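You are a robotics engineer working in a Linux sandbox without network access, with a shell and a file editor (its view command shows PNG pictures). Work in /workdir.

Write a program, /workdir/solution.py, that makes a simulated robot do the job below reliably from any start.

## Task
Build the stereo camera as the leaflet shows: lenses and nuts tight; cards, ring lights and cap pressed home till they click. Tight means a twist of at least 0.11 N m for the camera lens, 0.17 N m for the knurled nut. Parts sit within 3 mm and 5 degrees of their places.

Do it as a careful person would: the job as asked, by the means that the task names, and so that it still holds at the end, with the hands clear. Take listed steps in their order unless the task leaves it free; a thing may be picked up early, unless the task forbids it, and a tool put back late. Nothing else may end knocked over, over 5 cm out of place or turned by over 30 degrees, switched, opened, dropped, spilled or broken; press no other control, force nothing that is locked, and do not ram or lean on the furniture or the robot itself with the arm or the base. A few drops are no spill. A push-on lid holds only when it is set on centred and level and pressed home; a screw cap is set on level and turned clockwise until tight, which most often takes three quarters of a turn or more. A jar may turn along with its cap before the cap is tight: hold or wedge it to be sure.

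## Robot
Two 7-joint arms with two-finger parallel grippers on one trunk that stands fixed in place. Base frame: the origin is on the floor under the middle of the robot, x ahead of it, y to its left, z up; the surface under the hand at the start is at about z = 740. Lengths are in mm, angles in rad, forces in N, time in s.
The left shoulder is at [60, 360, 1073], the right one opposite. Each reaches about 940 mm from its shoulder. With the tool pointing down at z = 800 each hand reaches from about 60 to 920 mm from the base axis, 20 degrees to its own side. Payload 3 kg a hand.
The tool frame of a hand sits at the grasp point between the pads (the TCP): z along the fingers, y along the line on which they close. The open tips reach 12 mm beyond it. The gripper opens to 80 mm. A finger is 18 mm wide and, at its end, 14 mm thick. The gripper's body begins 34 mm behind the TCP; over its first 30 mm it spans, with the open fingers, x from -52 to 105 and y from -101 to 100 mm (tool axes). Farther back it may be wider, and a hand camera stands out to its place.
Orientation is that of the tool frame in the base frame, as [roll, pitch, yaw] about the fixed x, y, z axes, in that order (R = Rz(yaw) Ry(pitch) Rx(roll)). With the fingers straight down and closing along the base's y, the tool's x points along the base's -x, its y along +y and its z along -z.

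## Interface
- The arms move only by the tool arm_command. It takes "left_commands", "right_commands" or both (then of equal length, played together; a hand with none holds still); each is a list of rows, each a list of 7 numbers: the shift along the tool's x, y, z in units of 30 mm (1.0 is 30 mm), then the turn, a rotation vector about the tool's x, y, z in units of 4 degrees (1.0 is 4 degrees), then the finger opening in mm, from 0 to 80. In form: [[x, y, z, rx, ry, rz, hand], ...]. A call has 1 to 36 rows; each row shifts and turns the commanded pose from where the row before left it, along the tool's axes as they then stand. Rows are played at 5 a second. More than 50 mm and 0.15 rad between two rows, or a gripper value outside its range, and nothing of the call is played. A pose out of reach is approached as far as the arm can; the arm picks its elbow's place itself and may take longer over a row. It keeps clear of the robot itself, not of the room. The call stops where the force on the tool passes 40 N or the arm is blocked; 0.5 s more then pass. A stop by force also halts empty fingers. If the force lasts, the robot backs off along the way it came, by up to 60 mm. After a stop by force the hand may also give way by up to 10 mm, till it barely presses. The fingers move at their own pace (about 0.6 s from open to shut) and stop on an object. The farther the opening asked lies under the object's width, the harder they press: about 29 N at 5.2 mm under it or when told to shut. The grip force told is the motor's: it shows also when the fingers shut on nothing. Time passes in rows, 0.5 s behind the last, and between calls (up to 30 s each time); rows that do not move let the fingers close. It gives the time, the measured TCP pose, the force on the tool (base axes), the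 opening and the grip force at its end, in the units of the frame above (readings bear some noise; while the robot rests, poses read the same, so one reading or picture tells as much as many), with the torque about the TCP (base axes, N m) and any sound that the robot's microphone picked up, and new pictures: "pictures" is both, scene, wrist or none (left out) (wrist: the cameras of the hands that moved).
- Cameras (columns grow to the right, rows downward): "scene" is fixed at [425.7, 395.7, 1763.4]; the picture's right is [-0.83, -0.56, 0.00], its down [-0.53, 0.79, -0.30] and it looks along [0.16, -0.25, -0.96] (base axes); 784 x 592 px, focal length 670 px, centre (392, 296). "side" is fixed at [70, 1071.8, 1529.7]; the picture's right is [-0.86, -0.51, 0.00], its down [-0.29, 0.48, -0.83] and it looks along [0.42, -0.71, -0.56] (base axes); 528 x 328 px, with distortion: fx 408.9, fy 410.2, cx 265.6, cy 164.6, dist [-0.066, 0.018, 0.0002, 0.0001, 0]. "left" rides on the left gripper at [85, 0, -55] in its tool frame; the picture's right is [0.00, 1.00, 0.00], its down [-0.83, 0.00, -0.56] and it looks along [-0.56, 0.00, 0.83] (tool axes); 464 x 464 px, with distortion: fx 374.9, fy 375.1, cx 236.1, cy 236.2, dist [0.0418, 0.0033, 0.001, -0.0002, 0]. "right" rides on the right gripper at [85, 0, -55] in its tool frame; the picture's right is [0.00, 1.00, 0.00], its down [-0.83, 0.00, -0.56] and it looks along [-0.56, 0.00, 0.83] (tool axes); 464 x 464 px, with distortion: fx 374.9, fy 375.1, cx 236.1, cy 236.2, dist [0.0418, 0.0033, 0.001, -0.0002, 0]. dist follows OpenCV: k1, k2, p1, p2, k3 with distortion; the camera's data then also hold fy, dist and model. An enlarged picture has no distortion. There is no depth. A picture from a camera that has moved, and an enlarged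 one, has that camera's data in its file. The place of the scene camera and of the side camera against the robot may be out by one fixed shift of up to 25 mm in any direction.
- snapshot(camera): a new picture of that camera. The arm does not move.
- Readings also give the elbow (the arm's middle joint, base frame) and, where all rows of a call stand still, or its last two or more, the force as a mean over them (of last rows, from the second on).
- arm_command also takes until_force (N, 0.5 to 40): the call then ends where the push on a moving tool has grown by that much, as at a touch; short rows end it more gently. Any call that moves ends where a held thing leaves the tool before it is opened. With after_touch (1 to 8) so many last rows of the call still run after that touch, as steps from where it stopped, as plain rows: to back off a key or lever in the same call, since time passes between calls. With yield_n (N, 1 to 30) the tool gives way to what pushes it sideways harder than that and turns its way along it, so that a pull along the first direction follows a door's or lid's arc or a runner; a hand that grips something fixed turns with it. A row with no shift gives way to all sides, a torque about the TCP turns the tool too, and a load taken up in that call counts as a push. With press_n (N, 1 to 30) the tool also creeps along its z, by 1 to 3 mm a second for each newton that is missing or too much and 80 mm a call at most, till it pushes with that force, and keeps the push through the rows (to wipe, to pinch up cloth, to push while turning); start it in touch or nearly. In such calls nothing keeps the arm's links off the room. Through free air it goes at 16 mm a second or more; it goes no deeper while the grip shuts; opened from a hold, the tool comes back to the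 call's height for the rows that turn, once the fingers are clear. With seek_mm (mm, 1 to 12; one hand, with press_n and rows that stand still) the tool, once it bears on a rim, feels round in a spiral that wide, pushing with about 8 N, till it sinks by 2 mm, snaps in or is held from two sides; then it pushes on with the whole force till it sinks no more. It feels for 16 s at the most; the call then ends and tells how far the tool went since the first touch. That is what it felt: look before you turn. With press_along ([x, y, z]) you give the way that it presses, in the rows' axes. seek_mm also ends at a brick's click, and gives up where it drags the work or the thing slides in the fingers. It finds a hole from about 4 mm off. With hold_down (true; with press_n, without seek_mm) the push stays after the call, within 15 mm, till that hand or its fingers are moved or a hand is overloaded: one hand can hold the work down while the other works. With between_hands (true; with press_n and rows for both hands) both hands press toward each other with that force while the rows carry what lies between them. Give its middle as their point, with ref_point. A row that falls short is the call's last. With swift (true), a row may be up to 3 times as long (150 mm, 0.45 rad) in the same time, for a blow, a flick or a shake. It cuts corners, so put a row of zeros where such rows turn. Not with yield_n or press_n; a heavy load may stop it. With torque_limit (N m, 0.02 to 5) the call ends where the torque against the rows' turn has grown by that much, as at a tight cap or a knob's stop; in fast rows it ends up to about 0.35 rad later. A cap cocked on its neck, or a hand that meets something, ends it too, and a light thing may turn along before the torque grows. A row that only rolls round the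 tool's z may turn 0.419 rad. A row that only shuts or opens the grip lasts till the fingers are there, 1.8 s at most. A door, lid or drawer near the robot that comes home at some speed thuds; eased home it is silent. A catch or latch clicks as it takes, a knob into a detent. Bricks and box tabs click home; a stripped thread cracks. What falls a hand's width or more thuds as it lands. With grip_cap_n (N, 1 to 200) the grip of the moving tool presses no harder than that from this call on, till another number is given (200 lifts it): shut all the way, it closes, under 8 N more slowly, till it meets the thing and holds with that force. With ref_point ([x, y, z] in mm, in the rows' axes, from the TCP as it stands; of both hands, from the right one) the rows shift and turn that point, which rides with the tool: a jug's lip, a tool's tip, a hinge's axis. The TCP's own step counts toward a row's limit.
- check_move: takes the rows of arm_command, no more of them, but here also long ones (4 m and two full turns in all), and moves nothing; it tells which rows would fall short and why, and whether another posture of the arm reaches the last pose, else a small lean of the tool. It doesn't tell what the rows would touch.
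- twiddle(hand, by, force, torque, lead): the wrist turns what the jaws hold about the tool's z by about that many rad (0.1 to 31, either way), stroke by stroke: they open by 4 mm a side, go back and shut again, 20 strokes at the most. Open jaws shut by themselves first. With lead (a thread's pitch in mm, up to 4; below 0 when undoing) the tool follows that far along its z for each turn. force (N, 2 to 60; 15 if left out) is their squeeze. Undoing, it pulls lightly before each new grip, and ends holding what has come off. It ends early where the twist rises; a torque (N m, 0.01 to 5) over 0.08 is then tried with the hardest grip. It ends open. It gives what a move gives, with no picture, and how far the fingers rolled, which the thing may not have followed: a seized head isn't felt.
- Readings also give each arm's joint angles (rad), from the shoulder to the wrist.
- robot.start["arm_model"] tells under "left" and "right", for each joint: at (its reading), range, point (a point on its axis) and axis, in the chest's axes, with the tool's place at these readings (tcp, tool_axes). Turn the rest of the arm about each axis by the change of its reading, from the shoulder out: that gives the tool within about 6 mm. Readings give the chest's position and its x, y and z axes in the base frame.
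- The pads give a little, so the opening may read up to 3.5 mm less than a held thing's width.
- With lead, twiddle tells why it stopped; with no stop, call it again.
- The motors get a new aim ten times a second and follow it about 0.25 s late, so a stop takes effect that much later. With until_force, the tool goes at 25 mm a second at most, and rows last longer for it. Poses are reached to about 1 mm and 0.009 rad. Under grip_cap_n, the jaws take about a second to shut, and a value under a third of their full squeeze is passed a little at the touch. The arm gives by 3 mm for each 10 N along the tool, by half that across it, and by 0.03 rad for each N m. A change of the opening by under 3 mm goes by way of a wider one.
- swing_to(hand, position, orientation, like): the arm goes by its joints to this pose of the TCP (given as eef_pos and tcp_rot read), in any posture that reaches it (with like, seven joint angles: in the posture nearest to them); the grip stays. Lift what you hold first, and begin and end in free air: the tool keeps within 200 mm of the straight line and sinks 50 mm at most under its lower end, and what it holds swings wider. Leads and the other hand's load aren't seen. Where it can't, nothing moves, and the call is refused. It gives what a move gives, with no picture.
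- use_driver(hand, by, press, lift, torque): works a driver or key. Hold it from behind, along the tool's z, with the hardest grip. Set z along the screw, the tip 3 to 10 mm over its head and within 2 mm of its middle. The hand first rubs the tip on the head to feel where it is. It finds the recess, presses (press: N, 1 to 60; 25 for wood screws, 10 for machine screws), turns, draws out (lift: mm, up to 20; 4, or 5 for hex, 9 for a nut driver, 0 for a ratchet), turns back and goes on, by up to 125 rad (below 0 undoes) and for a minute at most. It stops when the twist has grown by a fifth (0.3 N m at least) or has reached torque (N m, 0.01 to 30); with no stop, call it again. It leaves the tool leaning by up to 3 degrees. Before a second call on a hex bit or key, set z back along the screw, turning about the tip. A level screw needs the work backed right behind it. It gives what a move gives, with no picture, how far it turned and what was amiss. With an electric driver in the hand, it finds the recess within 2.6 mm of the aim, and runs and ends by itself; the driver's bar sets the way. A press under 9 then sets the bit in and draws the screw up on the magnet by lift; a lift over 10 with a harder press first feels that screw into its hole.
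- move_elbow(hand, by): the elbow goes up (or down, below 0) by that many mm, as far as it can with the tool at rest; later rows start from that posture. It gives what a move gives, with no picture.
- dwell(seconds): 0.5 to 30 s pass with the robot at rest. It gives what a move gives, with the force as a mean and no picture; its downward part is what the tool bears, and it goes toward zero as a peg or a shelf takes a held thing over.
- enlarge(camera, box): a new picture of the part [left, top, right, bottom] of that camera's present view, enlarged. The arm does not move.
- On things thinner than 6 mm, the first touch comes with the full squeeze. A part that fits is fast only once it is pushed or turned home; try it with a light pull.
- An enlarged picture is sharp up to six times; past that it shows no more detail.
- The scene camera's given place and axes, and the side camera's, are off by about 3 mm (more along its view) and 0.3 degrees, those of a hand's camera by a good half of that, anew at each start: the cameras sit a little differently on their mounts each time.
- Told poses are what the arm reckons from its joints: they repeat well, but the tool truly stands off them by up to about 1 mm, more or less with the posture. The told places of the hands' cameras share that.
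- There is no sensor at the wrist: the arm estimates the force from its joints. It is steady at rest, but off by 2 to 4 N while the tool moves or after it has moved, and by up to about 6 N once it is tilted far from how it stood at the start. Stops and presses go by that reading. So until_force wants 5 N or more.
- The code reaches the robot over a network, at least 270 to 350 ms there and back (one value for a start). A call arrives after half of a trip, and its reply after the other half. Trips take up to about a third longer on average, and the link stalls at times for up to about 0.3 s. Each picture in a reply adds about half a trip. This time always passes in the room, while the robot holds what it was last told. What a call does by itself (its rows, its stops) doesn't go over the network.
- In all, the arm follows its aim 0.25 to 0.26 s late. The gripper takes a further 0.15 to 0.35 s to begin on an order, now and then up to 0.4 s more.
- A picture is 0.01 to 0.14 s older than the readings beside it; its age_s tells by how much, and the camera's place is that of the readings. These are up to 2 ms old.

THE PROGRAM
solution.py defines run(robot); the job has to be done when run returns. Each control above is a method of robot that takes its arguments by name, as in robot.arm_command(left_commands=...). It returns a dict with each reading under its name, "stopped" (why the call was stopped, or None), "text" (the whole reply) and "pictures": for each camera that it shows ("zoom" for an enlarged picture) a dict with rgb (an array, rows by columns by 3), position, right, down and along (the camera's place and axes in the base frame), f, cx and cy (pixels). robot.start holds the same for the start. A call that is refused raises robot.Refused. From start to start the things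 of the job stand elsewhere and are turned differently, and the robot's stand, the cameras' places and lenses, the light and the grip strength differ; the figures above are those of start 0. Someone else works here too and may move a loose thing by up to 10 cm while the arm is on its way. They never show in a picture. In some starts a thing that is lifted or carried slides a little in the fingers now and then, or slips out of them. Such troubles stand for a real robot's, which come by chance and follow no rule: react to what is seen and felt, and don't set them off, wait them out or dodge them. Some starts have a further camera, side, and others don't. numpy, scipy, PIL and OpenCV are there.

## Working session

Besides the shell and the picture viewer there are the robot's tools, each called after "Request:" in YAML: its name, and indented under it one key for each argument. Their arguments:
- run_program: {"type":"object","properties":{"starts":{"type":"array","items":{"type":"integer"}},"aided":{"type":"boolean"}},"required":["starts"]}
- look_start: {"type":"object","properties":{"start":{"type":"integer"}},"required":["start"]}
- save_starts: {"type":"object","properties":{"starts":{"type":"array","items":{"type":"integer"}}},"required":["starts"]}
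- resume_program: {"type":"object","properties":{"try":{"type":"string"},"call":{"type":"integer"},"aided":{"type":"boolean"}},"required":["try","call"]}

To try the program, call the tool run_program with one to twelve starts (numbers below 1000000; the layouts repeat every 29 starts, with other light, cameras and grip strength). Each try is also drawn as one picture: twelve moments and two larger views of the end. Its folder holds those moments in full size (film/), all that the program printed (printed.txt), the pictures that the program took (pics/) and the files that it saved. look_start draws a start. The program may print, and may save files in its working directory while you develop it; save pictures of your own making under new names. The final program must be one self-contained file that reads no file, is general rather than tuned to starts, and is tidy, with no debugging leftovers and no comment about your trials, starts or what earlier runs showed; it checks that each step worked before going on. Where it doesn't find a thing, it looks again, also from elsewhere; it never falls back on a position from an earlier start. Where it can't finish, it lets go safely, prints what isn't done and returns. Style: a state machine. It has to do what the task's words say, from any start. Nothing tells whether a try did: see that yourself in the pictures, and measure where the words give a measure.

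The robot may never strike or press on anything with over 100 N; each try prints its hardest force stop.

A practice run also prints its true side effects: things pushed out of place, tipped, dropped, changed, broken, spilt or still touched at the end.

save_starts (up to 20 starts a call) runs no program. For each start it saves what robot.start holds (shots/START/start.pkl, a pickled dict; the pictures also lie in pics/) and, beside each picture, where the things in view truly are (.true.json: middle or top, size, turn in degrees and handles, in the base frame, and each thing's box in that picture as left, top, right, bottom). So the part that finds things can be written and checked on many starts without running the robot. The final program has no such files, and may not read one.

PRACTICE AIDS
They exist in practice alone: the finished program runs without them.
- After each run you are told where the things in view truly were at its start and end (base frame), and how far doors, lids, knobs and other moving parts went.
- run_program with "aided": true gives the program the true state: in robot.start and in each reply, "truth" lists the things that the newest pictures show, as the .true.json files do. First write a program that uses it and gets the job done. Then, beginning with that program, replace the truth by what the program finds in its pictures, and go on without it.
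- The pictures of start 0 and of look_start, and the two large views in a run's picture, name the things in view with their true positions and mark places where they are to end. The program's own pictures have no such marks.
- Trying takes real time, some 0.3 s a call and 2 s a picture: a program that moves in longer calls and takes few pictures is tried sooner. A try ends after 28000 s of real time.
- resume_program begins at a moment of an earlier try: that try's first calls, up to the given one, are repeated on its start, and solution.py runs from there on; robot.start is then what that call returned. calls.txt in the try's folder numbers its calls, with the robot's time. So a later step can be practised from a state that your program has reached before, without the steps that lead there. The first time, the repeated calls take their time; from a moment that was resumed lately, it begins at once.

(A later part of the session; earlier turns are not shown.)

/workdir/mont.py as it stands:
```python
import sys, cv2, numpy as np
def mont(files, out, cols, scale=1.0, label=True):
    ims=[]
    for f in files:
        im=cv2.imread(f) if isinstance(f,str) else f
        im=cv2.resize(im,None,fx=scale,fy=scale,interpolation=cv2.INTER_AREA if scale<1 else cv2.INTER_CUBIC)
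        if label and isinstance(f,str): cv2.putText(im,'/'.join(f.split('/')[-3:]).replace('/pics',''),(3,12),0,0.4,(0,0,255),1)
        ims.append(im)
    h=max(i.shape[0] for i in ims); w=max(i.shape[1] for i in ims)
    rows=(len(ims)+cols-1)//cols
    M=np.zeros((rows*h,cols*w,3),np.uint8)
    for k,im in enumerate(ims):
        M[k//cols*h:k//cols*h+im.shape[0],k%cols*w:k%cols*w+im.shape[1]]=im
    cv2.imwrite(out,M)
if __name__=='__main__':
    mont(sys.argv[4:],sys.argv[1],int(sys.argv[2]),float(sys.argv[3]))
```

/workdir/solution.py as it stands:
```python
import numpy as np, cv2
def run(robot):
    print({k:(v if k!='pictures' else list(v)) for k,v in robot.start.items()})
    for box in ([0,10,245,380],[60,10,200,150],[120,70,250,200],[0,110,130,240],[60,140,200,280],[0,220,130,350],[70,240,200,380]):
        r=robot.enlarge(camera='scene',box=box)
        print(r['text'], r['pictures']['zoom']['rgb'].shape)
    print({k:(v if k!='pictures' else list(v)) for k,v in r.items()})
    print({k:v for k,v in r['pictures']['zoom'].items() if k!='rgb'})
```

View /workdir/v/m.png

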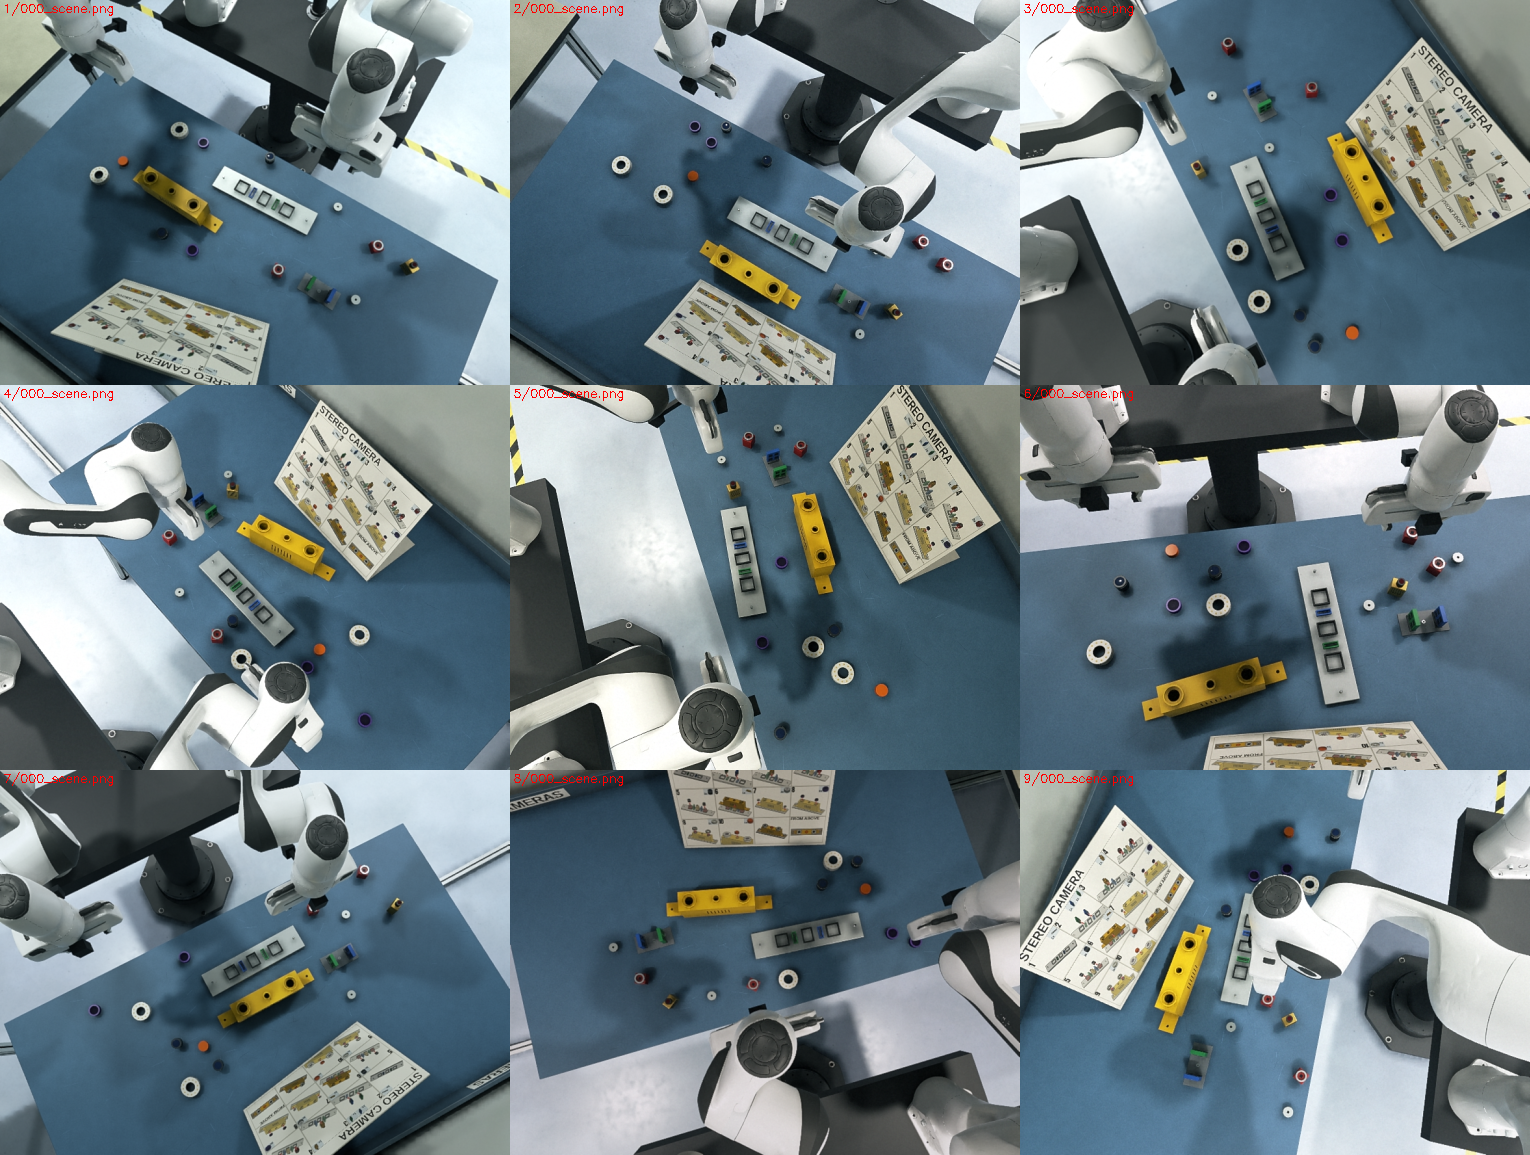

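```bash
cd /workdir; cat > tab.py <<'EOF'
import json, pickle, glob, numpy as np
for s in range(20):
    st=pickle.load(open(f'shots/{s}/start.pkl','rb'))
    T={}
    for f in glob.glob(f'shots/{s}/pics/*.true.json'):
        for t in json.load(open(f))['things']:
            T[(t['name'],tuple(t['centre']))]=t
    print(s,'L',st['left_eef_pos'],st['left_tcp_rot'],'R',st['right_eef_pos'],st['right_tcp_rot'],list(st['pictures']), st['chest position'], st['pictures']['scene']['position'], st['pictures']['scene']['f'], st['pictures']['left']['f'],st['pictures']['left']['rgb'].shape)
    print('   ',len(T),'; '.join(f"{k[0].split()[-1] if 'card' not in k[0] else k[0].split()[0]} {int(k[1][0])},{int(k[1][1])}"+(f"@{int(t['yaw'])}" if k[0] in('camera base','camera hood','image card','power card') else '') for k,t in sorted(T.items())), set(t['foot_top_z'][0] for t in T.values()), set(tuple(t['size']) for t in T.values() if t['name'] in ('camera base','camera hood')))
EOF
python3 tab.py
```

```text
0 L [494.6, 341.7, 1043.7] [3.142, 0.0, -3.141] R [581.2, -173.9, 1032.7] [-3.141, 0.0, 3.141] ['scene', 'right', 'left', 'side'] [0.2, -0.0, 1072.7] [ 425.7  395.7 1763.4] 669.9 374.9 (464, 464, 3)
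    16 base 559,181@89; cube 592,382; cube 844,499; hood 774,221@-113; lens 605,-233; lens 752,-197; image 725,410@-90; nut 572,481; nut 659,308; filter 702,-49; filter 802,-45; projector 831,428; power 725,470@-90; cap 646,-2; light 491,-152; light 538,-28 {745.0, 740.0} {(310.0, 54.0, 84.0), (320.0, 75.0, 25.0)}
1 L [530.2, 356.5, 1087.2] [3.142, 0.0, 3.141] R [608.2, -222.9, 1067.4] [-3.141, 0.002, 3.141] ['scene', 'right', 'left', 'side'] [-0.2, 0.2, 1073.1] [ 918.3  416.6 1808.8] 580.5 374.9 (464, 464, 3)
    16 base 579,223@-87; cube 534,567; cube 739,367; hood 720,2@-91; lens 456,168; lens 826,33; image 725,460@-90; nut 484,420; nut 694,584; filter 519,-41; filter 818,131; projector 539,668; power 725,520@-90; cap 705,-215; light 523,-132; light 782,-244 {745.0, 740.0} {(310.0, 54.0, 84.0), (320.0, 75.0, 25.0)}
2 L [655.4, 211.6, 991.9] [3.142, 0.0, -3.142] R [503.4, -260.0, 978.2] [-3.142, 0.0, 3.139] ['scene', 'right', 'left', 'side'] [0.1, 0.1, 1073.1] [ 846.6  120.5 1871.6] 609.2 374.9 (464, 464, 3)
    16 base 703,86@-89; cube 531,439; cube 557,523; hood 847,64@-91; lens 508,-214; lens 541,-55; image 775,310@-90; nut 612,341; nut 837,401; filter 550,-300; filter 569,-230; projector 741,450; power 775,370@-90; cap 685,-223; light 762,-423; light 775,-268 {745.0, 740.0} {(310.0, 54.0, 84.0), (320.0, 75.0, 25.0)}
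3 L [492.3, 426.8, 1058.1] [3.142, -0.002, 3.14] R [407.6, -51.1, 1056.7] [3.141, 0.002, 3.14] ['scene', 'right', 'left', 'side'] [0.1, 0.2, 1073.1] [ 504.2   17.3 1785.2] 637.4 374.9 (464, 464, 3)
    16 base 591,198@-96; cube 725,677; cube 864,449; hood 843,155@85; lens 545,-132; lens 549,-56; image 725,460@-90; nut 617,564; nut 684,357; filter 730,53; filter 764,169; projector 493,385; power 725,520@-90; cap 640,-150; light 478,19; light 488,155 {745.0, 740.0} {(310.0, 54.0, 84.0), (320.0, 75.0, 25.0)}
4 L [603.4, 206.1, 1076.1] [-3.141, 0.0, 3.141] R [498.9, -265.8, 984.5] [3.142, 0.0, 3.142] ['scene', 'right', 'left', 'side'] [0.1, 0.1, 1073.0] [ 340.9 -381.4 2113.5] 813.3 374.9 (464, 464, 3)
    16 base 680,50@-90; cube 547,12; cube 636,334; hood 864,83@-73; lens 585,-290; lens 605,16; image 775,310@-90; nut 550,181; nut 908,389; filter 669,-210; filter 683,-404; projector 875,328; power 775,370@-90; cap 727,-197; light 553,-78; light 835,-240 {745.0, 740.0} {(310.0, 54.0, 84.0), (320.0, 75.0, 25.0)}
5 L [638.6, 249.6, 1053.1] [-3.142, 0.0, 3.142] R [510.9, -331.0, 1009.9] [3.142, 0.0, 3.141] ['scene', 'right', 'left', 'side'] [0.1, 0.1, 1072.9] [ 570.3 -343.6 1757.1] 603.4 374.9 (464, 464, 3)
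    16 base 640,46@82; cube 778,406; cube 915,325; hood 841,36@-97; lens 586,-406; lens 800,-221; image 825,260@-90; nut 679,369; nut 877,420; filter 616,-188; filter 738,3; projector 682,251; power 825,320@-90; cap 856,-396; light 735,-242; light 781,-326 {745.0, 740.0} {(310.0, 54.0, 84.0), (320.0, 75.0, 25.0)}
6 L [604.0, 321.8, 1009.3] [3.14, 0.0, -3.14] R [523.3, -209.6, 1070.6] [-3.14, 0.0, -3.141] ['scene', 'right', 'left', 'side'] [0.0, -0.1, 1073.1] [ 975.2   17.6 1760.3] 722.2 374.9 (464, 464, 3)
    16 base 716,170@-178; cube 514,407; cube 601,447; hood 817,-89@99; lens 550,-283; lens 551,-66; image 725,360@-90; nut 584,506; nut 674,274; filter 488,7; filter 616,-167; projector 643,344; power 725,420@-90; cap 477,-165; light 630,-65; light 704,-332 {745.0, 740.0} {(310.0, 54.0, 84.0), (320.0, 75.0, 25.0)}
7 L [628.1, 209.8, 1040.0] [3.141, 0.0, 3.14] R [489.9, -278.6, 1054.2] [-3.141, 0.0, 3.14] ['scene', 'right', 'left', 'side'] [0.1, -0.1, 1072.9] [ 841.5  -17.6 1876.9] 582.6 374.9 (464, 464, 3)
    16 base 660,54@-89; cube 571,488; cube 604,290; hood 778,35@90; lens 775,-258; lens 886,-179; image 775,260@-90; nut 665,373; nut 888,264; filter 552,-128; filter 573,-437; projector 715,515; power 775,320@-90; cap 818,-194; light 641,-314; light 903,-278 {745.0, 740.0} {(310.0, 54.0, 84.0), (320.0, 75.0, 25.0)}
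8 L [408.4, 45.5, 1076.1] [3.142, 0.002, 3.142] R [514.3, -381.6, 1049.6] [3.142, 0.0, -3.141] ['scene', 'right', 'left', 'side'] [0.2, -0.0, 1073.1] [ 452.1   40.6 1817.2] 575.6 374.9 (464, 464, 3)
    16 base 614,-142@-94; cube 520,47; cube 624,348; hood 771,80@78; lens 745,-226; lens 782,-344; image 725,260@-90; nut 522,170; nut 735,405; filter 510,-438; filter 552,-381; projector 538,282; power 725,320@-90; cap 699,-347; light 507,-53; light 808,-280 {745.0, 740.0} {(310.0, 54.0, 84.0), (320.0, 75.0, 25.0)}
9 L [627.9, 170.3, 1007.9] [-3.141, 0.0, 3.14] R [532.7, -288.5, 1022.9] [3.142, 0.0, 3.141] ['scene', 'right', 'left', 'side'] [0.0, 0.0, 1073.0] [ 597.1  393.3 1791.9] 599.5 374.9 (464, 464, 3)
    16 base 727,103@-89; cube 509,408; cube 635,236; hood 870,221@-95; lens 548,-296; lens 806,12; image 775,410@-90; nut 523,500; nut 714,326; filter 665,-158; filter 755,-116; projector 568,277; power 775,470@-90; cap 686,-280; light 563,49; light 591,-121 {745.0, 740.0} {(310.0, 54.0, 84.0), (320.0, 75.0, 25.0)}
10 L [596.1, 185.3, 1023.5] [-3.141, 0.0, -3.142] R [552.1, -235.8, 1080.2] [3.142, 0.0, 3.141] ['scene', 'right', 'left', 'side'] [-0.0, -0.0, 1073.0] [ 726.5  120.6 1808.5] 714.5 374.9 (464, 464, 3)
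    16 base 589,37@-89; cube 454,84; cube 578,299; hood 691,72@-87; lens 606,-253; lens 679,-324; image 675,310@-90; nut 493,374; nut 651,456; filter 508,-6; filter 775,-12; projector 746,287; power 675,370@-90; cap 426,-27; light 440,-120; light 730,-150 {745.0, 740.0} {(310.0, 54.0, 84.0), (320.0, 75.0, 25.0)}
11 L [614.2, 198.1, 1068.5] [3.14, -0.004, -3.141] R [538.8, -321.3, 1029.0] [-3.141, -0.002, -3.142] ['scene', 'right', 'left', 'side'] [-0.2, -0.0, 1073.1] [ 584.   -10.5 1800. ] 559.2 374.9 (464, 464, 3)
    16 base 734,41@-90; cube 657,152; cube 674,356; hood 882,66@95; lens 717,-215; lens 867,-304; image 825,310@-90; nut 593,172; nut 597,252; filter 600,-300; filter 628,-240; projector 921,411; power 825,370@-90; cap 787,-343; light 617,-4; light 825,-221 {745.0, 740.0} {(310.0, 54.0, 84.0), (320.0, 75.0, 25.0)}
12 L [526.1, 270.8, 1056.7] [3.141, 0.0, -3.141] R [642.9, -133.5, 984.6] [3.142, 0.0, 3.142] ['scene', 'right', 'left', 'side'] [-0.1, 0.1, 1072.9] [ 606.   223.8 1822.8] 582.2 374.9 (464, 464, 3)
    16 base 603,144@-78; cube 619,529; cube 730,557; hood 737,93@-98; lens 699,-150; lens 748,-235; image 725,410@-90; nut 474,140; nut 691,351; filter 601,-304; filter 837,59; projector 790,507; power 725,470@-90; cap 484,52; light 511,-119; light 792,-130 {745.0, 740.0} {(310.0, 54.0, 84.0), (320.0, 75.0, 25.0)}
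13 L [596.3, 151.3, 1065.2] [-3.142, 0.0, 3.142] R [601.1, -333.8, 1027.5] [-3.141, 0.0, 3.138] ['scene', 'right', 'left', 'side'] [-0.3, -0.1, 1073.2] [ 930.9  -87.1 2108.4] 813.3 374.9 (464, 464, 3)
    16 base 588,37@-73; cube 533,345; cube 819,274; hood 776,54@-90; lens 468,58; lens 600,-178; image 725,310@-90; nut 574,242; nut 643,283; filter 556,-443; filter 726,-139; projector 714,124; power 725,370@-90; cap 786,-146; light 543,-297; light 715,-352 {745.0, 740.0} {(310.0, 54.0, 84.0), (320.0, 75.0, 25.0)}
14 L [550.3, 285.0, 1085.5] [-3.141, 0.0, -3.142] R [673.1, -155.7, 1019.5] [-3.141, 0.001, -3.142] ['scene', 'right', 'left', 'side'] [0.0, -0.1, 1073.1] [1103.6  -35.4 2118.2] 813.3 374.9 (464, 464, 3)
    16 base 583,170@93; cube 519,419; cube 692,305; hood 776,114@-88; lens 650,-196; lens 673,-53; image 775,360@-90; nut 690,365; nut 860,220; filter 762,-258; filter 843,-302; projector 797,540; power 775,420@-90; cap 620,-137; light 748,-187; light 891,130 {745.0, 740.0} {(310.0, 54.0, 84.0), (320.0, 75.0, 25.0)}
15 L [665.4, 210.8, 1069.9] [-3.141, 0.0, 3.14] R [555.7, -254.0, 1074.9] [3.141, 0.0, 3.142] ['scene', 'right', 'left', 'side'] [0.2, 0.0, 1073.0] [ 957.8   16.2 2148.7] 813.3 374.9 (464, 464, 3)
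    16 base 685,78@92; cube 606,180; cube 845,264; hood 867,-53@91; lens 550,30; lens 621,-269; image 775,260@-90; nut 528,95; nut 722,418; filter 678,-312; filter 750,-248; projector 652,351; power 775,320@-90; cap 667,-168; light 627,-452; light 779,-105 {745.0, 740.0} {(310.0, 54.0, 84.0), (320.0, 75.0, 25.0)}
16 L [606.8, 230.4, 1083.0] [3.142, 0.0, 3.142] R [624.5, -290.3, 1015.8] [-3.142, 0.0, -3.141] ['scene', 'right', 'left', 'side'] [0.0, -0.3, 1073.1] [1011.1  282.3 2114.9] 745.7 374.9 (464, 464, 3)
    16 base 713,119@-83; cube 681,381; cube 738,480; hood 915,142@108; lens 615,-203; lens 873,-59; image 825,410@-90; nut 617,268; nut 662,518; filter 586,134; filter 648,-101; projector 624,414; power 825,470@-90; cap 695,-200; light 572,8; light 643,-336 {745.0, 740.0} {(310.0, 54.0, 84.0), (320.0, 75.0, 25.0)}
17 L [603.0, 234.3, 1050.5] [3.141, -0.002, -3.14] R [549.7, -275.9, 1027.5] [-3.14, 0.002, -3.136] ['scene', 'right', 'left', 'side'] [0.0, -0.1, 1073.1] [ 910.7  -18.2 2131. ] 763.8 374.9 (464, 464, 3)
    16 base 606,1@-95; cube 559,297; cube 582,236; hood 733,-84@-82; lens 481,15; lens 499,-426; image 725,260@-90; nut 611,423; nut 830,145; filter 537,-355; filter 845,-134; projector 565,360; power 725,320@-90; cap 607,-361; light 455,-102; light 807,-327 {745.0, 740.0} {(310.0, 54.0, 84.0), (320.0, 75.0, 25.0)}
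18 L [592.5, 227.5, 993.5] [-3.141, 0.0, -3.141] R [615.0, -314.2, 1075.7] [3.141, 0.0, 3.141] ['scene', 'right', 'left', 'side'] [-0.0, 0.1, 1073.2] [ 537.8   13.  1772.6] 630.1 374.9 (464, 464, 3)
    16 base 613,-29@-95; cube 607,249; cube 835,184; hood 711,42@-91; lens 497,-83; lens 613,-267; image 725,310@-90; nut 614,169; nut 621,325; filter 507,-236; filter 819,56; projector 830,328; power 725,370@-90; cap 800,-29; light 741,-291; light 811,-117 {745.0, 740.0} {(310.0, 54.0, 84.0), (320.0, 75.0, 25.0)}
19 L [570.0, 245.8, 1081.6] [3.141, 0.0, 3.138] R [558.8, -226.9, 1067.7] [-3.141, 0.0, 3.142] ['scene', 'right', 'left', 'side'] [0.0, -0.2, 1073.1] [ 563.   -66.9 1774.6] 629.3 374.9 (464, 464, 3)
    16 base 624,138@91; cube 514,9; cube 534,326; hood 764,178@-103; lens 645,-182; lens 832,-117; image 725,360@-90; nut 483,174; nut 581,488; filter 691,-69; filter 736,-239; projector 480,384; power 725,420@-90; cap 568,-117; light 491,-153; light 806,-29 {745.0, 740.0} {(310.0, 54.0, 84.0), (320.0, 75.0, 25.0)}
```

```bash
cd /workdir; cat > lib0.py <<'EOF'
import numpy as np, cv2
from scipy.spatial.transform import Rotation as Rot
class Bot:
    def __init__(s, robot):
        s.r=robot; s.last=dict(robot.start); s.grip={'left':s.last['left_grip_width'],'right':s.last['right_grip_width']}
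    def pose(s,h):
        return np.array(s.last[h+'_eef_pos'],float), Rot.from_euler('xyz',s.last[h+'_tcp_rot']).as_matrix()
    def upd(s,r):
        s.last.update(r); return r
    def rows(s,h,pts,step=40,turn=0.14):
        p,R=s.pose(h); rows=[]
        for (q,Q,g) in pts:
            if g is not None: s.grip[h]=g
            q=np.array(q,float); rv=Rot.from_matrix(R.T@Q).as_rotvec()
            n=max(1,int(np.ceil(max(np.linalg.norm(q-p)/step,np.linalg.norm(rv)/turn))))
            d=(q-p)/n; dR=Rot.from_rotvec(rv/n).as_matrix()
            for i in range(n):
                rows.append([*(R.T@d/30),*(np.degrees(rv/n)/4),s.grip[h]]); R=R@dR
            p=q
        return [[float(v) for v in r] for r in rows]
    def go(s,h,pts,step=40,turn=0.14,hold=0,**kw):
        rows=s.rows(h,pts,step,turn)+[[0,0,0,0,0,0,s.grip[h]]]*hold
        while len(rows)>36:
            s.upd(s.r.arm_command(**{h+'_commands':rows[:36]})); rows=rows[36:]
        return s.upd(s.r.arm_command(**{h+'_commands':rows},**kw))
def down(yaw=0,tilt=0):
    return Rot.from_euler('z',yaw,degrees=True).as_matrix()@np.diag([-1.,1,-1])@Rot.from_euler('y',tilt,degrees=True).as_matrix()
EOF
cat lib0.py > solution.py; cat >> solution.py <<'EOF'
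def run(robot):
    b=Bot(robot)
    # leaflet in start 4, from the scene camera
    for box in ([420,20,660,300],[470,30,570,130],[520,70,620,170],[560,110,660,210],[440,70,540,170],[490,110,590,210],[540,160,640,260],[420,110,520,210],[460,160,560,260],[500,200,600,300]):
        r=robot.enlarge(camera='scene',box=box)
EOF
```

```text
(no output)
```

Request:
run_program:
  starts: [4]
  aided: true

```text
start 4: the program ran to its end; ended at 5 s after 10 calls; force stops 0; side effects: none; picture: runs/003_start4/film.png
truly, at the start (base frame, mm): camera base middle [680.0, 50.0, 752.0], turned -90.0 degrees; camera cube middle [547.0, 12.0, 759.0], turned 135.0 degrees; camera cube middle [636.0, 334.0, 759.0], turned -175.0 degrees; pattern projector middle [875.0, 328.0, 771.0], turned -141.0 degrees; camera hood middle [864.0, 83.0, 782.0], turned -73.0 degrees; lens filter middle [683.0, -404.0, 747.0], turned -171.0 degrees; lens filter middle [669.0, -210.0, 747.0], turned -12.0 degrees; image card middle [775.0, 310.0, 769.0], turned -90.0 degrees; power card middle [775.0, 370.0, 769.0], turned -90.0 degrees; camera lens middle [605.0, 16.0, 755.0], turned 44.0 degrees; camera lens middle [585.0, -290.0, 755.0], turned -11.0 degrees; knurled nut middle [550.0, 181.0, 748.0], turned 39.0 degrees; ring light middle [553.0, -78.0, 749.0], turned 178.0 degrees; knurled nut middle [908.0, 389.0, 748.0], turned 93.0 degrees; ring light middle [835.0, -240.0, 749.0], turned -14.0 degrees; projector cap middle [727.0, -197.0, 747.0], turned 31.0 degrees
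truly, at the end (base frame, mm): camera base middle [680.0, 50.0, 752.0], turned -90.0 degrees; camera cube middle [547.0, 12.0, 759.0], turned 135.0 degrees; camera cube middle [636.0, 334.0, 759.0], turned -175.0 degrees; pattern projector middle [875.0, 328.0, 771.0], turned -141.0 degrees; camera hood middle [864.0, 83.0, 782.0], turned -73.0 degrees; lens filter middle [683.0, -404.0, 747.0], turned -171.0 degrees; lens filter middle [669.0, -210.0, 747.0], turned -12.0 degrees; image card middle [775.0, 310.0, 769.0], turned -90.0 degrees; power card middle [775.0, 370.0, 769.0], turned -90.0 degrees; camera lens middle [605.0, 16.0, 755.0], turned 44.0 degrees; camera lens middle [585.0, -290.0, 755.0], turned -11.0 degrees; knurled nut middle [550.0, 181.0, 748.0], turned 39.0 degrees; ring light middle [553.0, -78.0, 749.0], turned 178.0 degrees; knurled nut middle [908.0, 389.0, 748.0], turned 93.0 degrees; ring light middle [835.0, -240.0, 749.0], turned -14.0 degrees; projector cap middle [727.0, -197.0, 747.0], turned 31.0 degrees
```

```bash
cd /workdir; cat > leaf.py <<'EOF'
import json, cv2, numpy as np
d='runs/003_start4/pics/'
c0=json.load(open(d+'001_zoom.json'))
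print(c0)
EOF
python3 leaf.py
```

```text
{'position': [340.9, -381.4, 2113.5], 'right': [0.7481, -0.6636, 0.0], 'down': [-0.6068, -0.684, -0.4049], 'along': [0.2687, 0.3029, -0.9144], 'f': 1719.4, 'cx': 79.1, 'cy': 583.5, 'age_s': 0.076}
```

View /workdir/runs/003_start4/pics/001_zoom.png

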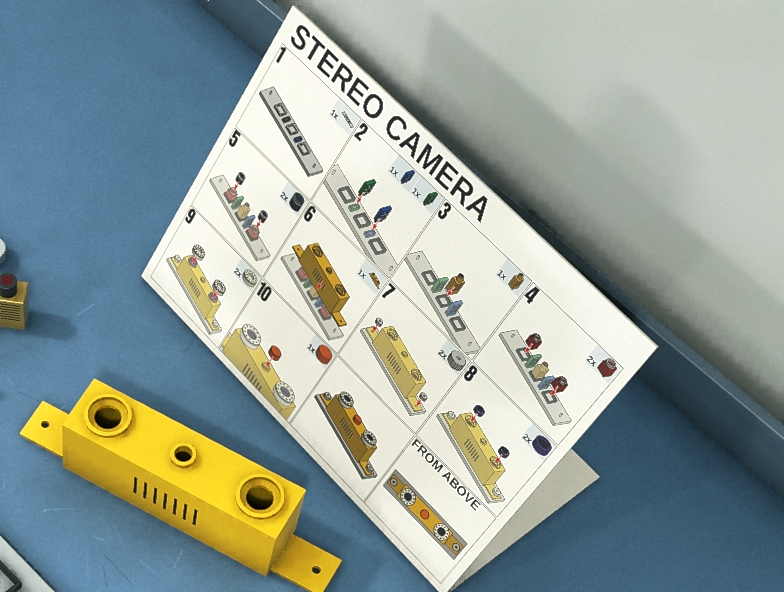

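```bash
cd /workdir; cat > leaf.py <<'EOF'
import json, cv2, numpy as np
d='runs/003_start4/pics/'
def K(c): return np.array([[c['f'],0,c['cx']],[0,c['f'],c['cy']],[0,0,1]])
c0=json.load(open(d+'001_zoom.json'))
W,H=2000,1600
Hm=cv2.getPerspectiveTransform(np.float32([[293,5],[657,346],[447,596],[141,275]]),np.float32([[0,0],[W,0],[W,H],[0,H]]))
out=None
for i in range(1,11):
    c=json.load(open(d+f'{i:03d}_zoom.json')); im=cv2.imread(d+f'{i:03d}_zoom.png')
    M=Hm@K(c0)@np.linalg.inv(K(c))
    w=cv2.warpPerspective(im,M,(W,H),flags=cv2.INTER_CUBIC); m=cv2.warpPerspective(np.ones(im.shape[:2],np.uint8),M,(W,H),flags=cv2.INTER_NEAREST)
    m=cv2.erode(m,np.ones((9,9)))
    if out is None: out=w
    else: out[m>0]=w[m>0]
cv2.imwrite('v/leaf.png',out)
EOF
python3 leaf.py
```

```text
(no output)
```

View /workdir/v/leaf.png

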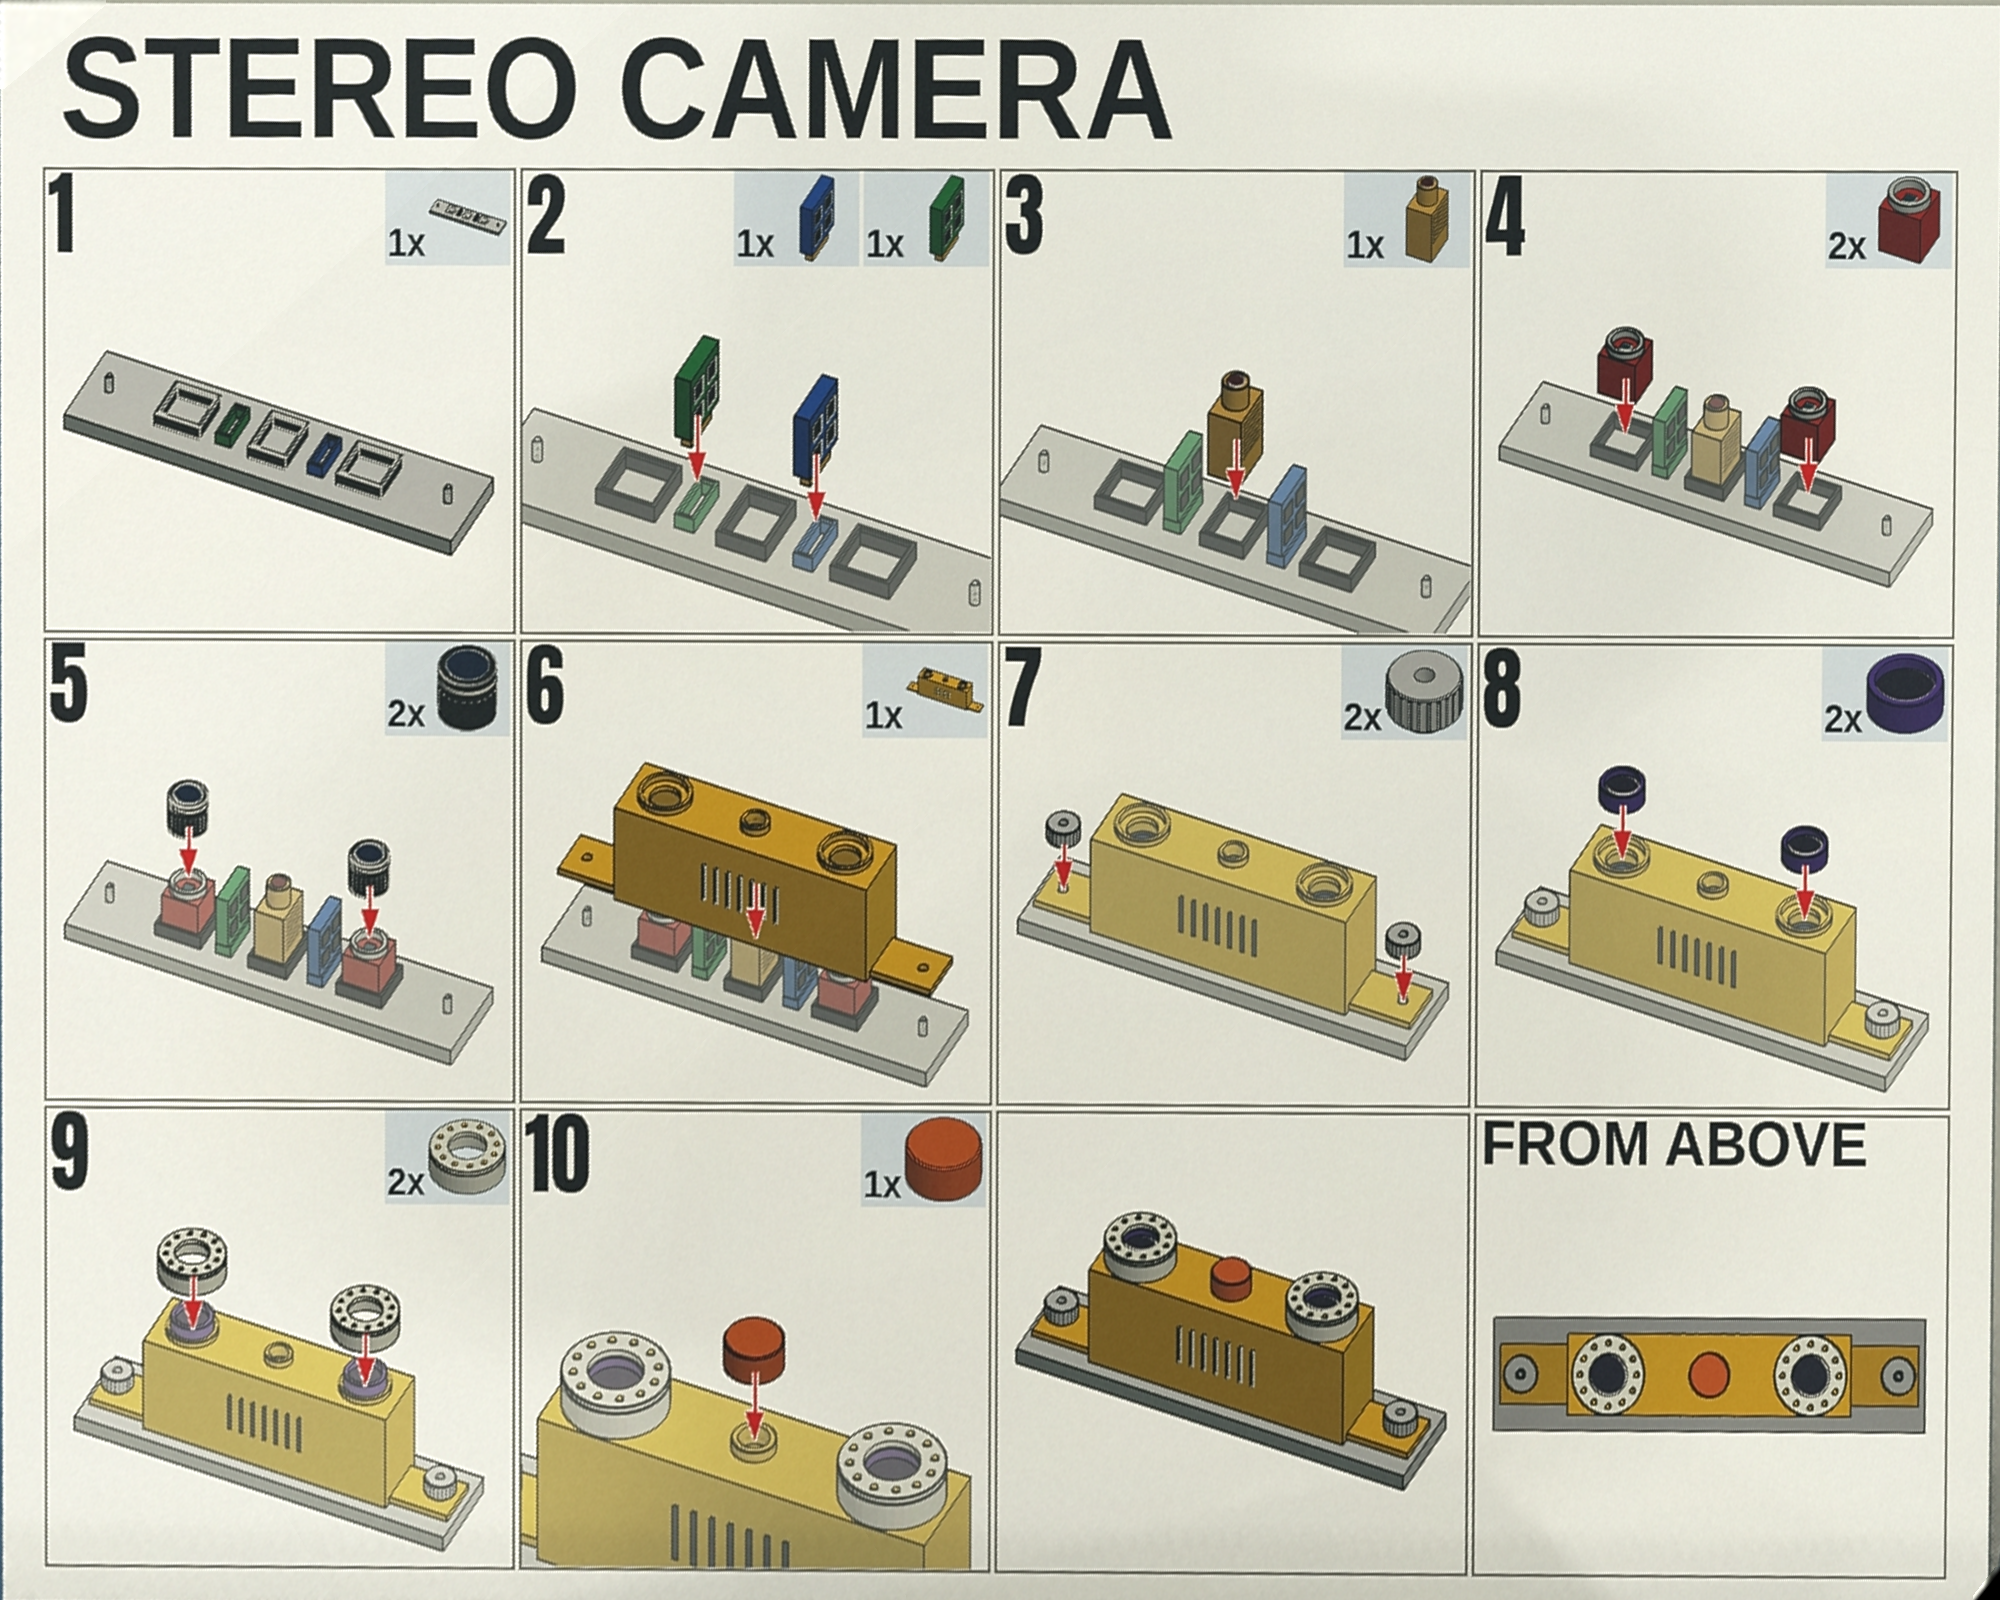

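```bash
cd /workdir; cat lib0.py > solution.py; cat >> solution.py <<'EOF'
def proj(c,P):
    d=np.array(P,float)-c['position']; z=d@c['along']
    return np.array([c['cx']+c['f']*(d@c['right'])/z, c['cy']+c['f']*(d@c['down'])/z]), z
def run(robot):
    b=Bot(robot)
    def view(h,P,size,yaw=0,tilt=0,dist=170):
        R=down(yaw,tilt); along=R@np.array([-0.562,0,0.827]); cam=np.array(P)-along*dist
        p=cam-R@np.array([85,0,-55.])
        p0,_=b.pose(h)
        r=b.go(h,[([p0[0],p0[1],max(p0[2],900)],b.pose(h)[1],80),([p[0],p[1],max(p[2],900)],R,80),(p,R,80)],hold=2)
        print(h,P,np.round(p,1),r[h+'_eef_pos'],r[h+'_tcp_rot'],r['stopped'],r['t'],r[h+'_wrist_force'])
        w=375*size/dist/2
        z=robot.enlarge(camera=h,box=[int(236-w),int(236-w),int(236+w),int(236+w)])
        print(z['text'],z['pictures']['zoom']['rgb'].shape,{k:v for k,v in z['pictures']['zoom'].items() if k!='rgb'})
        return r
    r=view('left',[559,181,755],120,0,-30,200)
    print(r['text'])
    view('left',[559,251,755],100,0,-30,200)
    view('left',[559,321,755],100,0,-30,200)
    view('left',[559,216,755],70,0,0,170)
    view('left',[592,382,765],60,0,-30,200)
    view('left',[592,382,765],70,0,0,170)
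    view('left',[572,481,748],45,0,0,170)
    view('left',[725,440,770],130,0,0,200)
    view('left',[725,440,770],130,80,0,200)
    view('left',[725,440,770],130,-80,0,200)
    view('left',[831,428,775],80,0,0,200)
    view('left',[831,428,775],80,-100,0,200)
    view('left',[774,221,800],150,-23,0,230)
    view('left',[801,285,820],70,-23,0,200)
    view('left',[828,350,745],90,-113,0,250)
    view('right',[605,-233,755],55,0,0,170)
    view('right',[702,-49,747],55,0,0,170)
    view('right',[646,-2,747],55,0,0,170)
    view('right',[538,-28,749],75,0,0,170)
    view('right',[538,-28,749],75,0,-30,200)
EOF
```

```text
(no output)
```

Request:
run_program:
  starts: [0]
  aided: true

```text
start 0: the program ran to its end; ended at 75 s after 40 calls; force stops 0; side effects: none; picture: runs/004_start0/film.png
truly, at the start (base frame, mm): camera base middle [559.0, 181.0, 752.0], turned 89.0 degrees; camera cube middle [592.0, 382.0, 759.0], turned 149.0 degrees; camera cube middle [844.0, 499.0, 759.0], turned -112.0 degrees; pattern projector middle [831.0, 428.0, 771.0], turned -128.0 degrees; camera hood middle [774.0, 221.0, 782.0], turned -113.0 degrees; lens filter middle [802.0, -45.0, 747.0], turned -93.0 degrees; lens filter middle [702.0, -49.0, 747.0], turned 156.0 degrees; image card middle [725.0, 410.0, 769.0], turned -90.0 degrees; power card middle [725.0, 470.0, 769.0], turned -90.0 degrees; camera lens middle [605.0, -233.0, 755.0], turned -65.0 degrees; camera lens middle [752.0, -197.0, 755.0], turned 3.0 degrees; knurled nut middle [572.0, 481.0, 748.0], turned 138.0 degrees; ring light middle [538.0, -28.0, 749.0], turned -76.0 degrees; knurled nut middle [659.0, 308.0, 748.0], turned -15.0 degrees; ring light middle [491.0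, -152.0, 749.0], turned -33.0 degrees; projector cap middle [646.0, -2.0, 747.0], turned 78.0 degrees
truly, at the end (base frame, mm): camera base middle [559.0, 181.0, 752.0], turned 89.0 degrees; camera cube middle [592.0, 382.0, 759.0], turned 149.0 degrees; camera cube middle [844.0, 499.0, 759.0], turned -112.0 degrees; pattern projector middle [831.0, 428.0, 771.0], turned -128.0 degrees; camera hood middle [774.0, 221.0, 782.0], turned -113.0 degrees; lens filter middle [802.0, -45.0, 747.0], turned -93.0 degrees; lens filter middle [702.0, -49.0, 747.0], turned 156.0 degrees; image card middle [725.0, 410.0, 769.0], turned -90.0 degrees; power card middle [725.0, 470.0, 769.0], turned -90.0 degrees; camera lens middle [605.0, -233.0, 755.0], turned -65.0 degrees; camera lens middle [752.0, -197.0, 755.0], turned 3.0 degrees; knurled nut middle [572.0, 481.0, 748.0], turned 138.0 degrees; ring light middle [538.0, -28.0, 749.0], turned -76.0 degrees; knurled nut middle [659.0, 308.0, 748.0], turned -15.0 degrees; ring light middle [491.0, -152.0, 749.0], turned -33.0 degrees; projector cap middle [646.0, -2.0, 747.0], turned 78.0 degrees
'cy': 234.5, 'age_s': 0.08}
left [828, 350, 745] [849.7 401.1 896.8] [850.3, 400.7, 897.0] [-3.14, -0.002, 1.171] None 57.1 [-0.4, -1.9, 1.0]
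3.44 times; it has an f, cx and cy of its own (464, 464, 3) {'position': array([883.2, 478. , 953. ]), 'right': array([ 0.9212, -0.3893, -0.0021]), 'down': array([-0.3214, -0.7637,  0.56  ]), 'along': array([-0.2197, -0.5152, -0.8284]), 'f': 1290.3, 'cx': 234.0, 'cy': 234.4, 'age_s': 0.101}
right [605, -233, 755] [ 594.5 -233.   840.6] [594.6, -232.9, 840.8] [-3.141, 0.0, 3.141] None 60.3 [-1.3, -0.2, 0.7]
3.84 times; it has an f, cx and cy of its own (464, 464, 3) {'position': array([ 509.2, -233.2,  896.3]), 'right': array([7.0e-04, 1.0e+00, 1.1e-03]), 'down': array([ 0.8272, -0.0012,  0.5619]), 'along': array([ 5.619e-01,  5.000e-04, -8.272e-01]), 'f': 1439.4, 'cx': 234.1, 'cy': 234.7, 'age_s': 0.079}
right [702, -49, 747] [691.5 -49.  832.6] [691.0, -48.5, 832.2] [-3.141, 0.0, 3.141] None 64.2 [-1.0, 2.4, 2.2]
3.84 times; it has an f, cx and cy of its own (464, 464, 3) {'position': array([605.3, -48.9, 887.9]), 'right': array([9.0e-04, 1.0e+00, 1.4e-03]), 'down': array([ 0.8274, -0.0016,  0.5617]), 'along': array([ 5.617e-01,  6.000e-04, -8.274e-01]), 'f': 1439.4, 'cx': 234.1, 'cy': 234.7, 'age_s': 0.096}
right [646, -2, 747] [635.5  -2.  832.6] [635.6, -2.3, 832.4] [-3.141, 0.0, 3.141] None 67.1 [-1.0, 0.1, -0.6]
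3.84 times; it has an f, cx and cy of its own (464, 464, 3) {'position': array([550.3,  -2.5, 888.1]), 'right': array([8.0e-04, 1.0e+00, 1.4e-03]), 'down': array([ 0.8272, -0.0014,  0.5618]), 'along': array([ 5.618e-01,  7.000e-04, -8.272e-01]), 'f': 1439.4, 'cx': 234.1, 'cy': 234.7, 'age_s': 0.084}
right [538, -28, 749] [527.5 -28.  834.6] [527.6, -28.3, 834.4] [-3.141, 0.0, 3.141] None 70.3 [-0.5, 0.0, 0.6]
2.82 times; it has an f, cx and cy of its own (464, 464, 3) {'position': array([442.2, -28.5, 890.4]), 'right': array([4.0e-04, 1.0e+00, 1.2e-03]), 'down': array([ 0.8274, -0.0009,  0.5617]), 'along': array([ 5.617e-01,  7.000e-04, -8.274e-01]), 'f': 1056.4, 'cx': 233.6, 'cy': 233.9, 'age_s': 0.071}
right [538, -28, 749] [459.1 -28.  830.9] [458.5, -28.0, 832.0] [3.138, 0.525, -3.138] None 74.0 [-0.5, 1.7, 0.4]
3.30 times; it has an f, cx and cy of its own (464, 464, 3) {'position': array([357.3, -28.6, 837.5]), 'right': array([-0.0042,  1.    ,  0.0038]), 'down': array([ 0.4342, -0.0016,  0.9009]), 'along': array([ 0.9008,  0.0054, -0.4342]), 'f': 1235.6, 'cx': 233.9, 'cy': 234.3, 'age_s': 0.092}
```

```bash
cd /workdir; grep -v "times;" runs/004_start0/printed.txt | head -60; python3 mont.py v/m.png 4 0.85 runs/004_start0/pics/*zoom.png
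```

```text
left [559, 181, 755] [480.1 181.  836.9] [480.0, 181.2, 837.0] [-3.138, 0.524, -3.14] None 3.4 [1.3, 0.5, 1.4]
t: 3.4
left_eef_pos: [480.0, 181.2, 837.0]
left_tcp_rot: [-3.138, 0.524, -3.14]
left_wrist_force: [1.3, 0.5, 1.4]
left_mean force: [0.8, 0.11, 0.64]
left_wrist_torque: [0.05, 0.21, 0.1]
left_grip_width: 80.0
left_grip_force: 0.1
left_joint angles: [-0.693, 0.384, 0.976, 2.546, -1.981, 0.429, 2.068]
left_elbow: [228.1, 411.0, 1349.0]
right_eef_pos: [581.3, -173.8, 1032.6]
right_tcp_rot: [-3.141, 0.0, 3.141]
right_wrist_force: [-1.2, 0.8, 0.6]
right_mean force: [0.01, 0.49, 0.34]
right_wrist_torque: [0.06, -0.09, -0.06]
right_grip_width: 80.0
right_grip_force: 0.1
right_joint angles: [0.257, 0.058, 0.087, 2.101, -0.007, 0.983, 0.347]
right_elbow: [154.9, -327.9, 1383.9]
left joints allow a turn about the tool's z of: [5.934, -0.524]
chest position: [0.3, 0.1, 1072.7]
chest axes: [[1.0, 0.0, -0.0001], [0.0, 1.0, -0.0001], [0.0001, 0.0001, 1.0]]
left [559, 251, 755] [480.1 251.  836.9] [480.3, 251.5, 837.3] [3.136, 0.519, 3.138] None 6.5 [0.5, -0.8, -0.1]
left [559, 321, 755] [480.1 321.  836.9] [479.7, 320.1, 836.9] [3.138, 0.529, 3.14] None 9.6 [0.7, -0.8, 0.1]
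left [559, 216, 755] [548.5 216.  840.6] [548.3, 216.3, 840.7] [-3.138, -0.004, -3.14] None 13.0 [0.5, -0.8, 0.5]
left [592, 382, 765] [513.1 382.  846.9] [513.5, 382.0, 846.3] [-3.14, 0.527, 3.14] None 16.6 [1.2, 0.2, 0.7]
left [592, 382, 765] [581.5 382.  850.6] [581.6, 381.9, 850.8] [-3.14, 0.002, 3.14] None 20.0 [0.6, -1.9, 1.3]
left [572, 481, 748] [561.5 481.  833.6] [561.0, 481.1, 834.0] [3.136, -0.002, -3.136] None 23.1 [-1.7, -1.3, 1.3]
left [725, 440, 770] [697.6 440.  880.4] [697.2, 439.7, 880.2] [-3.138, 0.002, 3.138] None 26.4 [-1.6, -1.3, -0.3]
left [725, 440, 770] [720.2 413.  880.4] [720.1, 412.9, 880.6] [3.138, -0.002, -1.745] None 30.6 [0.4, -0.8, 1.4]
left [725, 440, 770] [720.2 467.  880.4] [720.3, 467.3, 880.3] [3.14, -0.002, 1.744] None 36.9 [-1.1, -2.6, -1.0]
left [831, 428, 775] [803.6 428.  885.4] [803.6, 427.9, 885.4] [-3.14, 0.0, -3.14] None 41.0 [-1.0, -2.3, 0.8]
left [831, 428, 775] [835.8 455.  885.4] [835.9, 455.0, 885.9] [3.142, -0.005, 1.394] None 45.8 [-1.1, 1.1, 0.2]
left [774, 221, 800] [733.3 238.3 935.2] [733.7, 238.8, 935.3] [-3.14, -0.004, 2.742] None 50.0 [-1.0, -1.2, 1.0]
left [801, 285, 820] [775.8 295.7 930.4] [775.7, 295.7, 930.0] [-3.141, 0.005, 2.74] None 52.5 [1.1, -2.0, 0.4]
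left [828, 350, 745] [849.7 401.1 896.8] [850.3, 400.7, 897.0] [-3.14, -0.002, 1.171] None 57.1 [-0.4, -1.9, 1.0]
right [605, -233, 755] [ 594.5 -233.   840.6] [594.6, -232.9, 840.8] [-3.141, 0.0, 3.141] None 60.3 [-1.3, -0.2, 0.7]
right [702, -49, 747] [691.5 -49.  832.6] [691.0, -48.5, 832.2] [-3.141, 0.0, 3.141] None 64.2 [-1.0, 2.4, 2.2]
right [646, -2, 747] [635.5  -2.  832.6] [635.6, -2.3, 832.4] [-3.141, 0.0, 3.141] None 67.1 [-1.0, 0.1, -0.6]
right [538, -28, 749] [527.5 -28.  834.6] [527.6, -28.3, 834.4] [-3.141, 0.0, 3.141] None 70.3 [-0.5, 0.0, 0.6]
right [538, -28, 749] [459.1 -28.  830.9] [458.5, -28.0, 832.0] [3.138, 0.525, -3.138] None 74.0 [-0.5, 1.7, 0.4]
```

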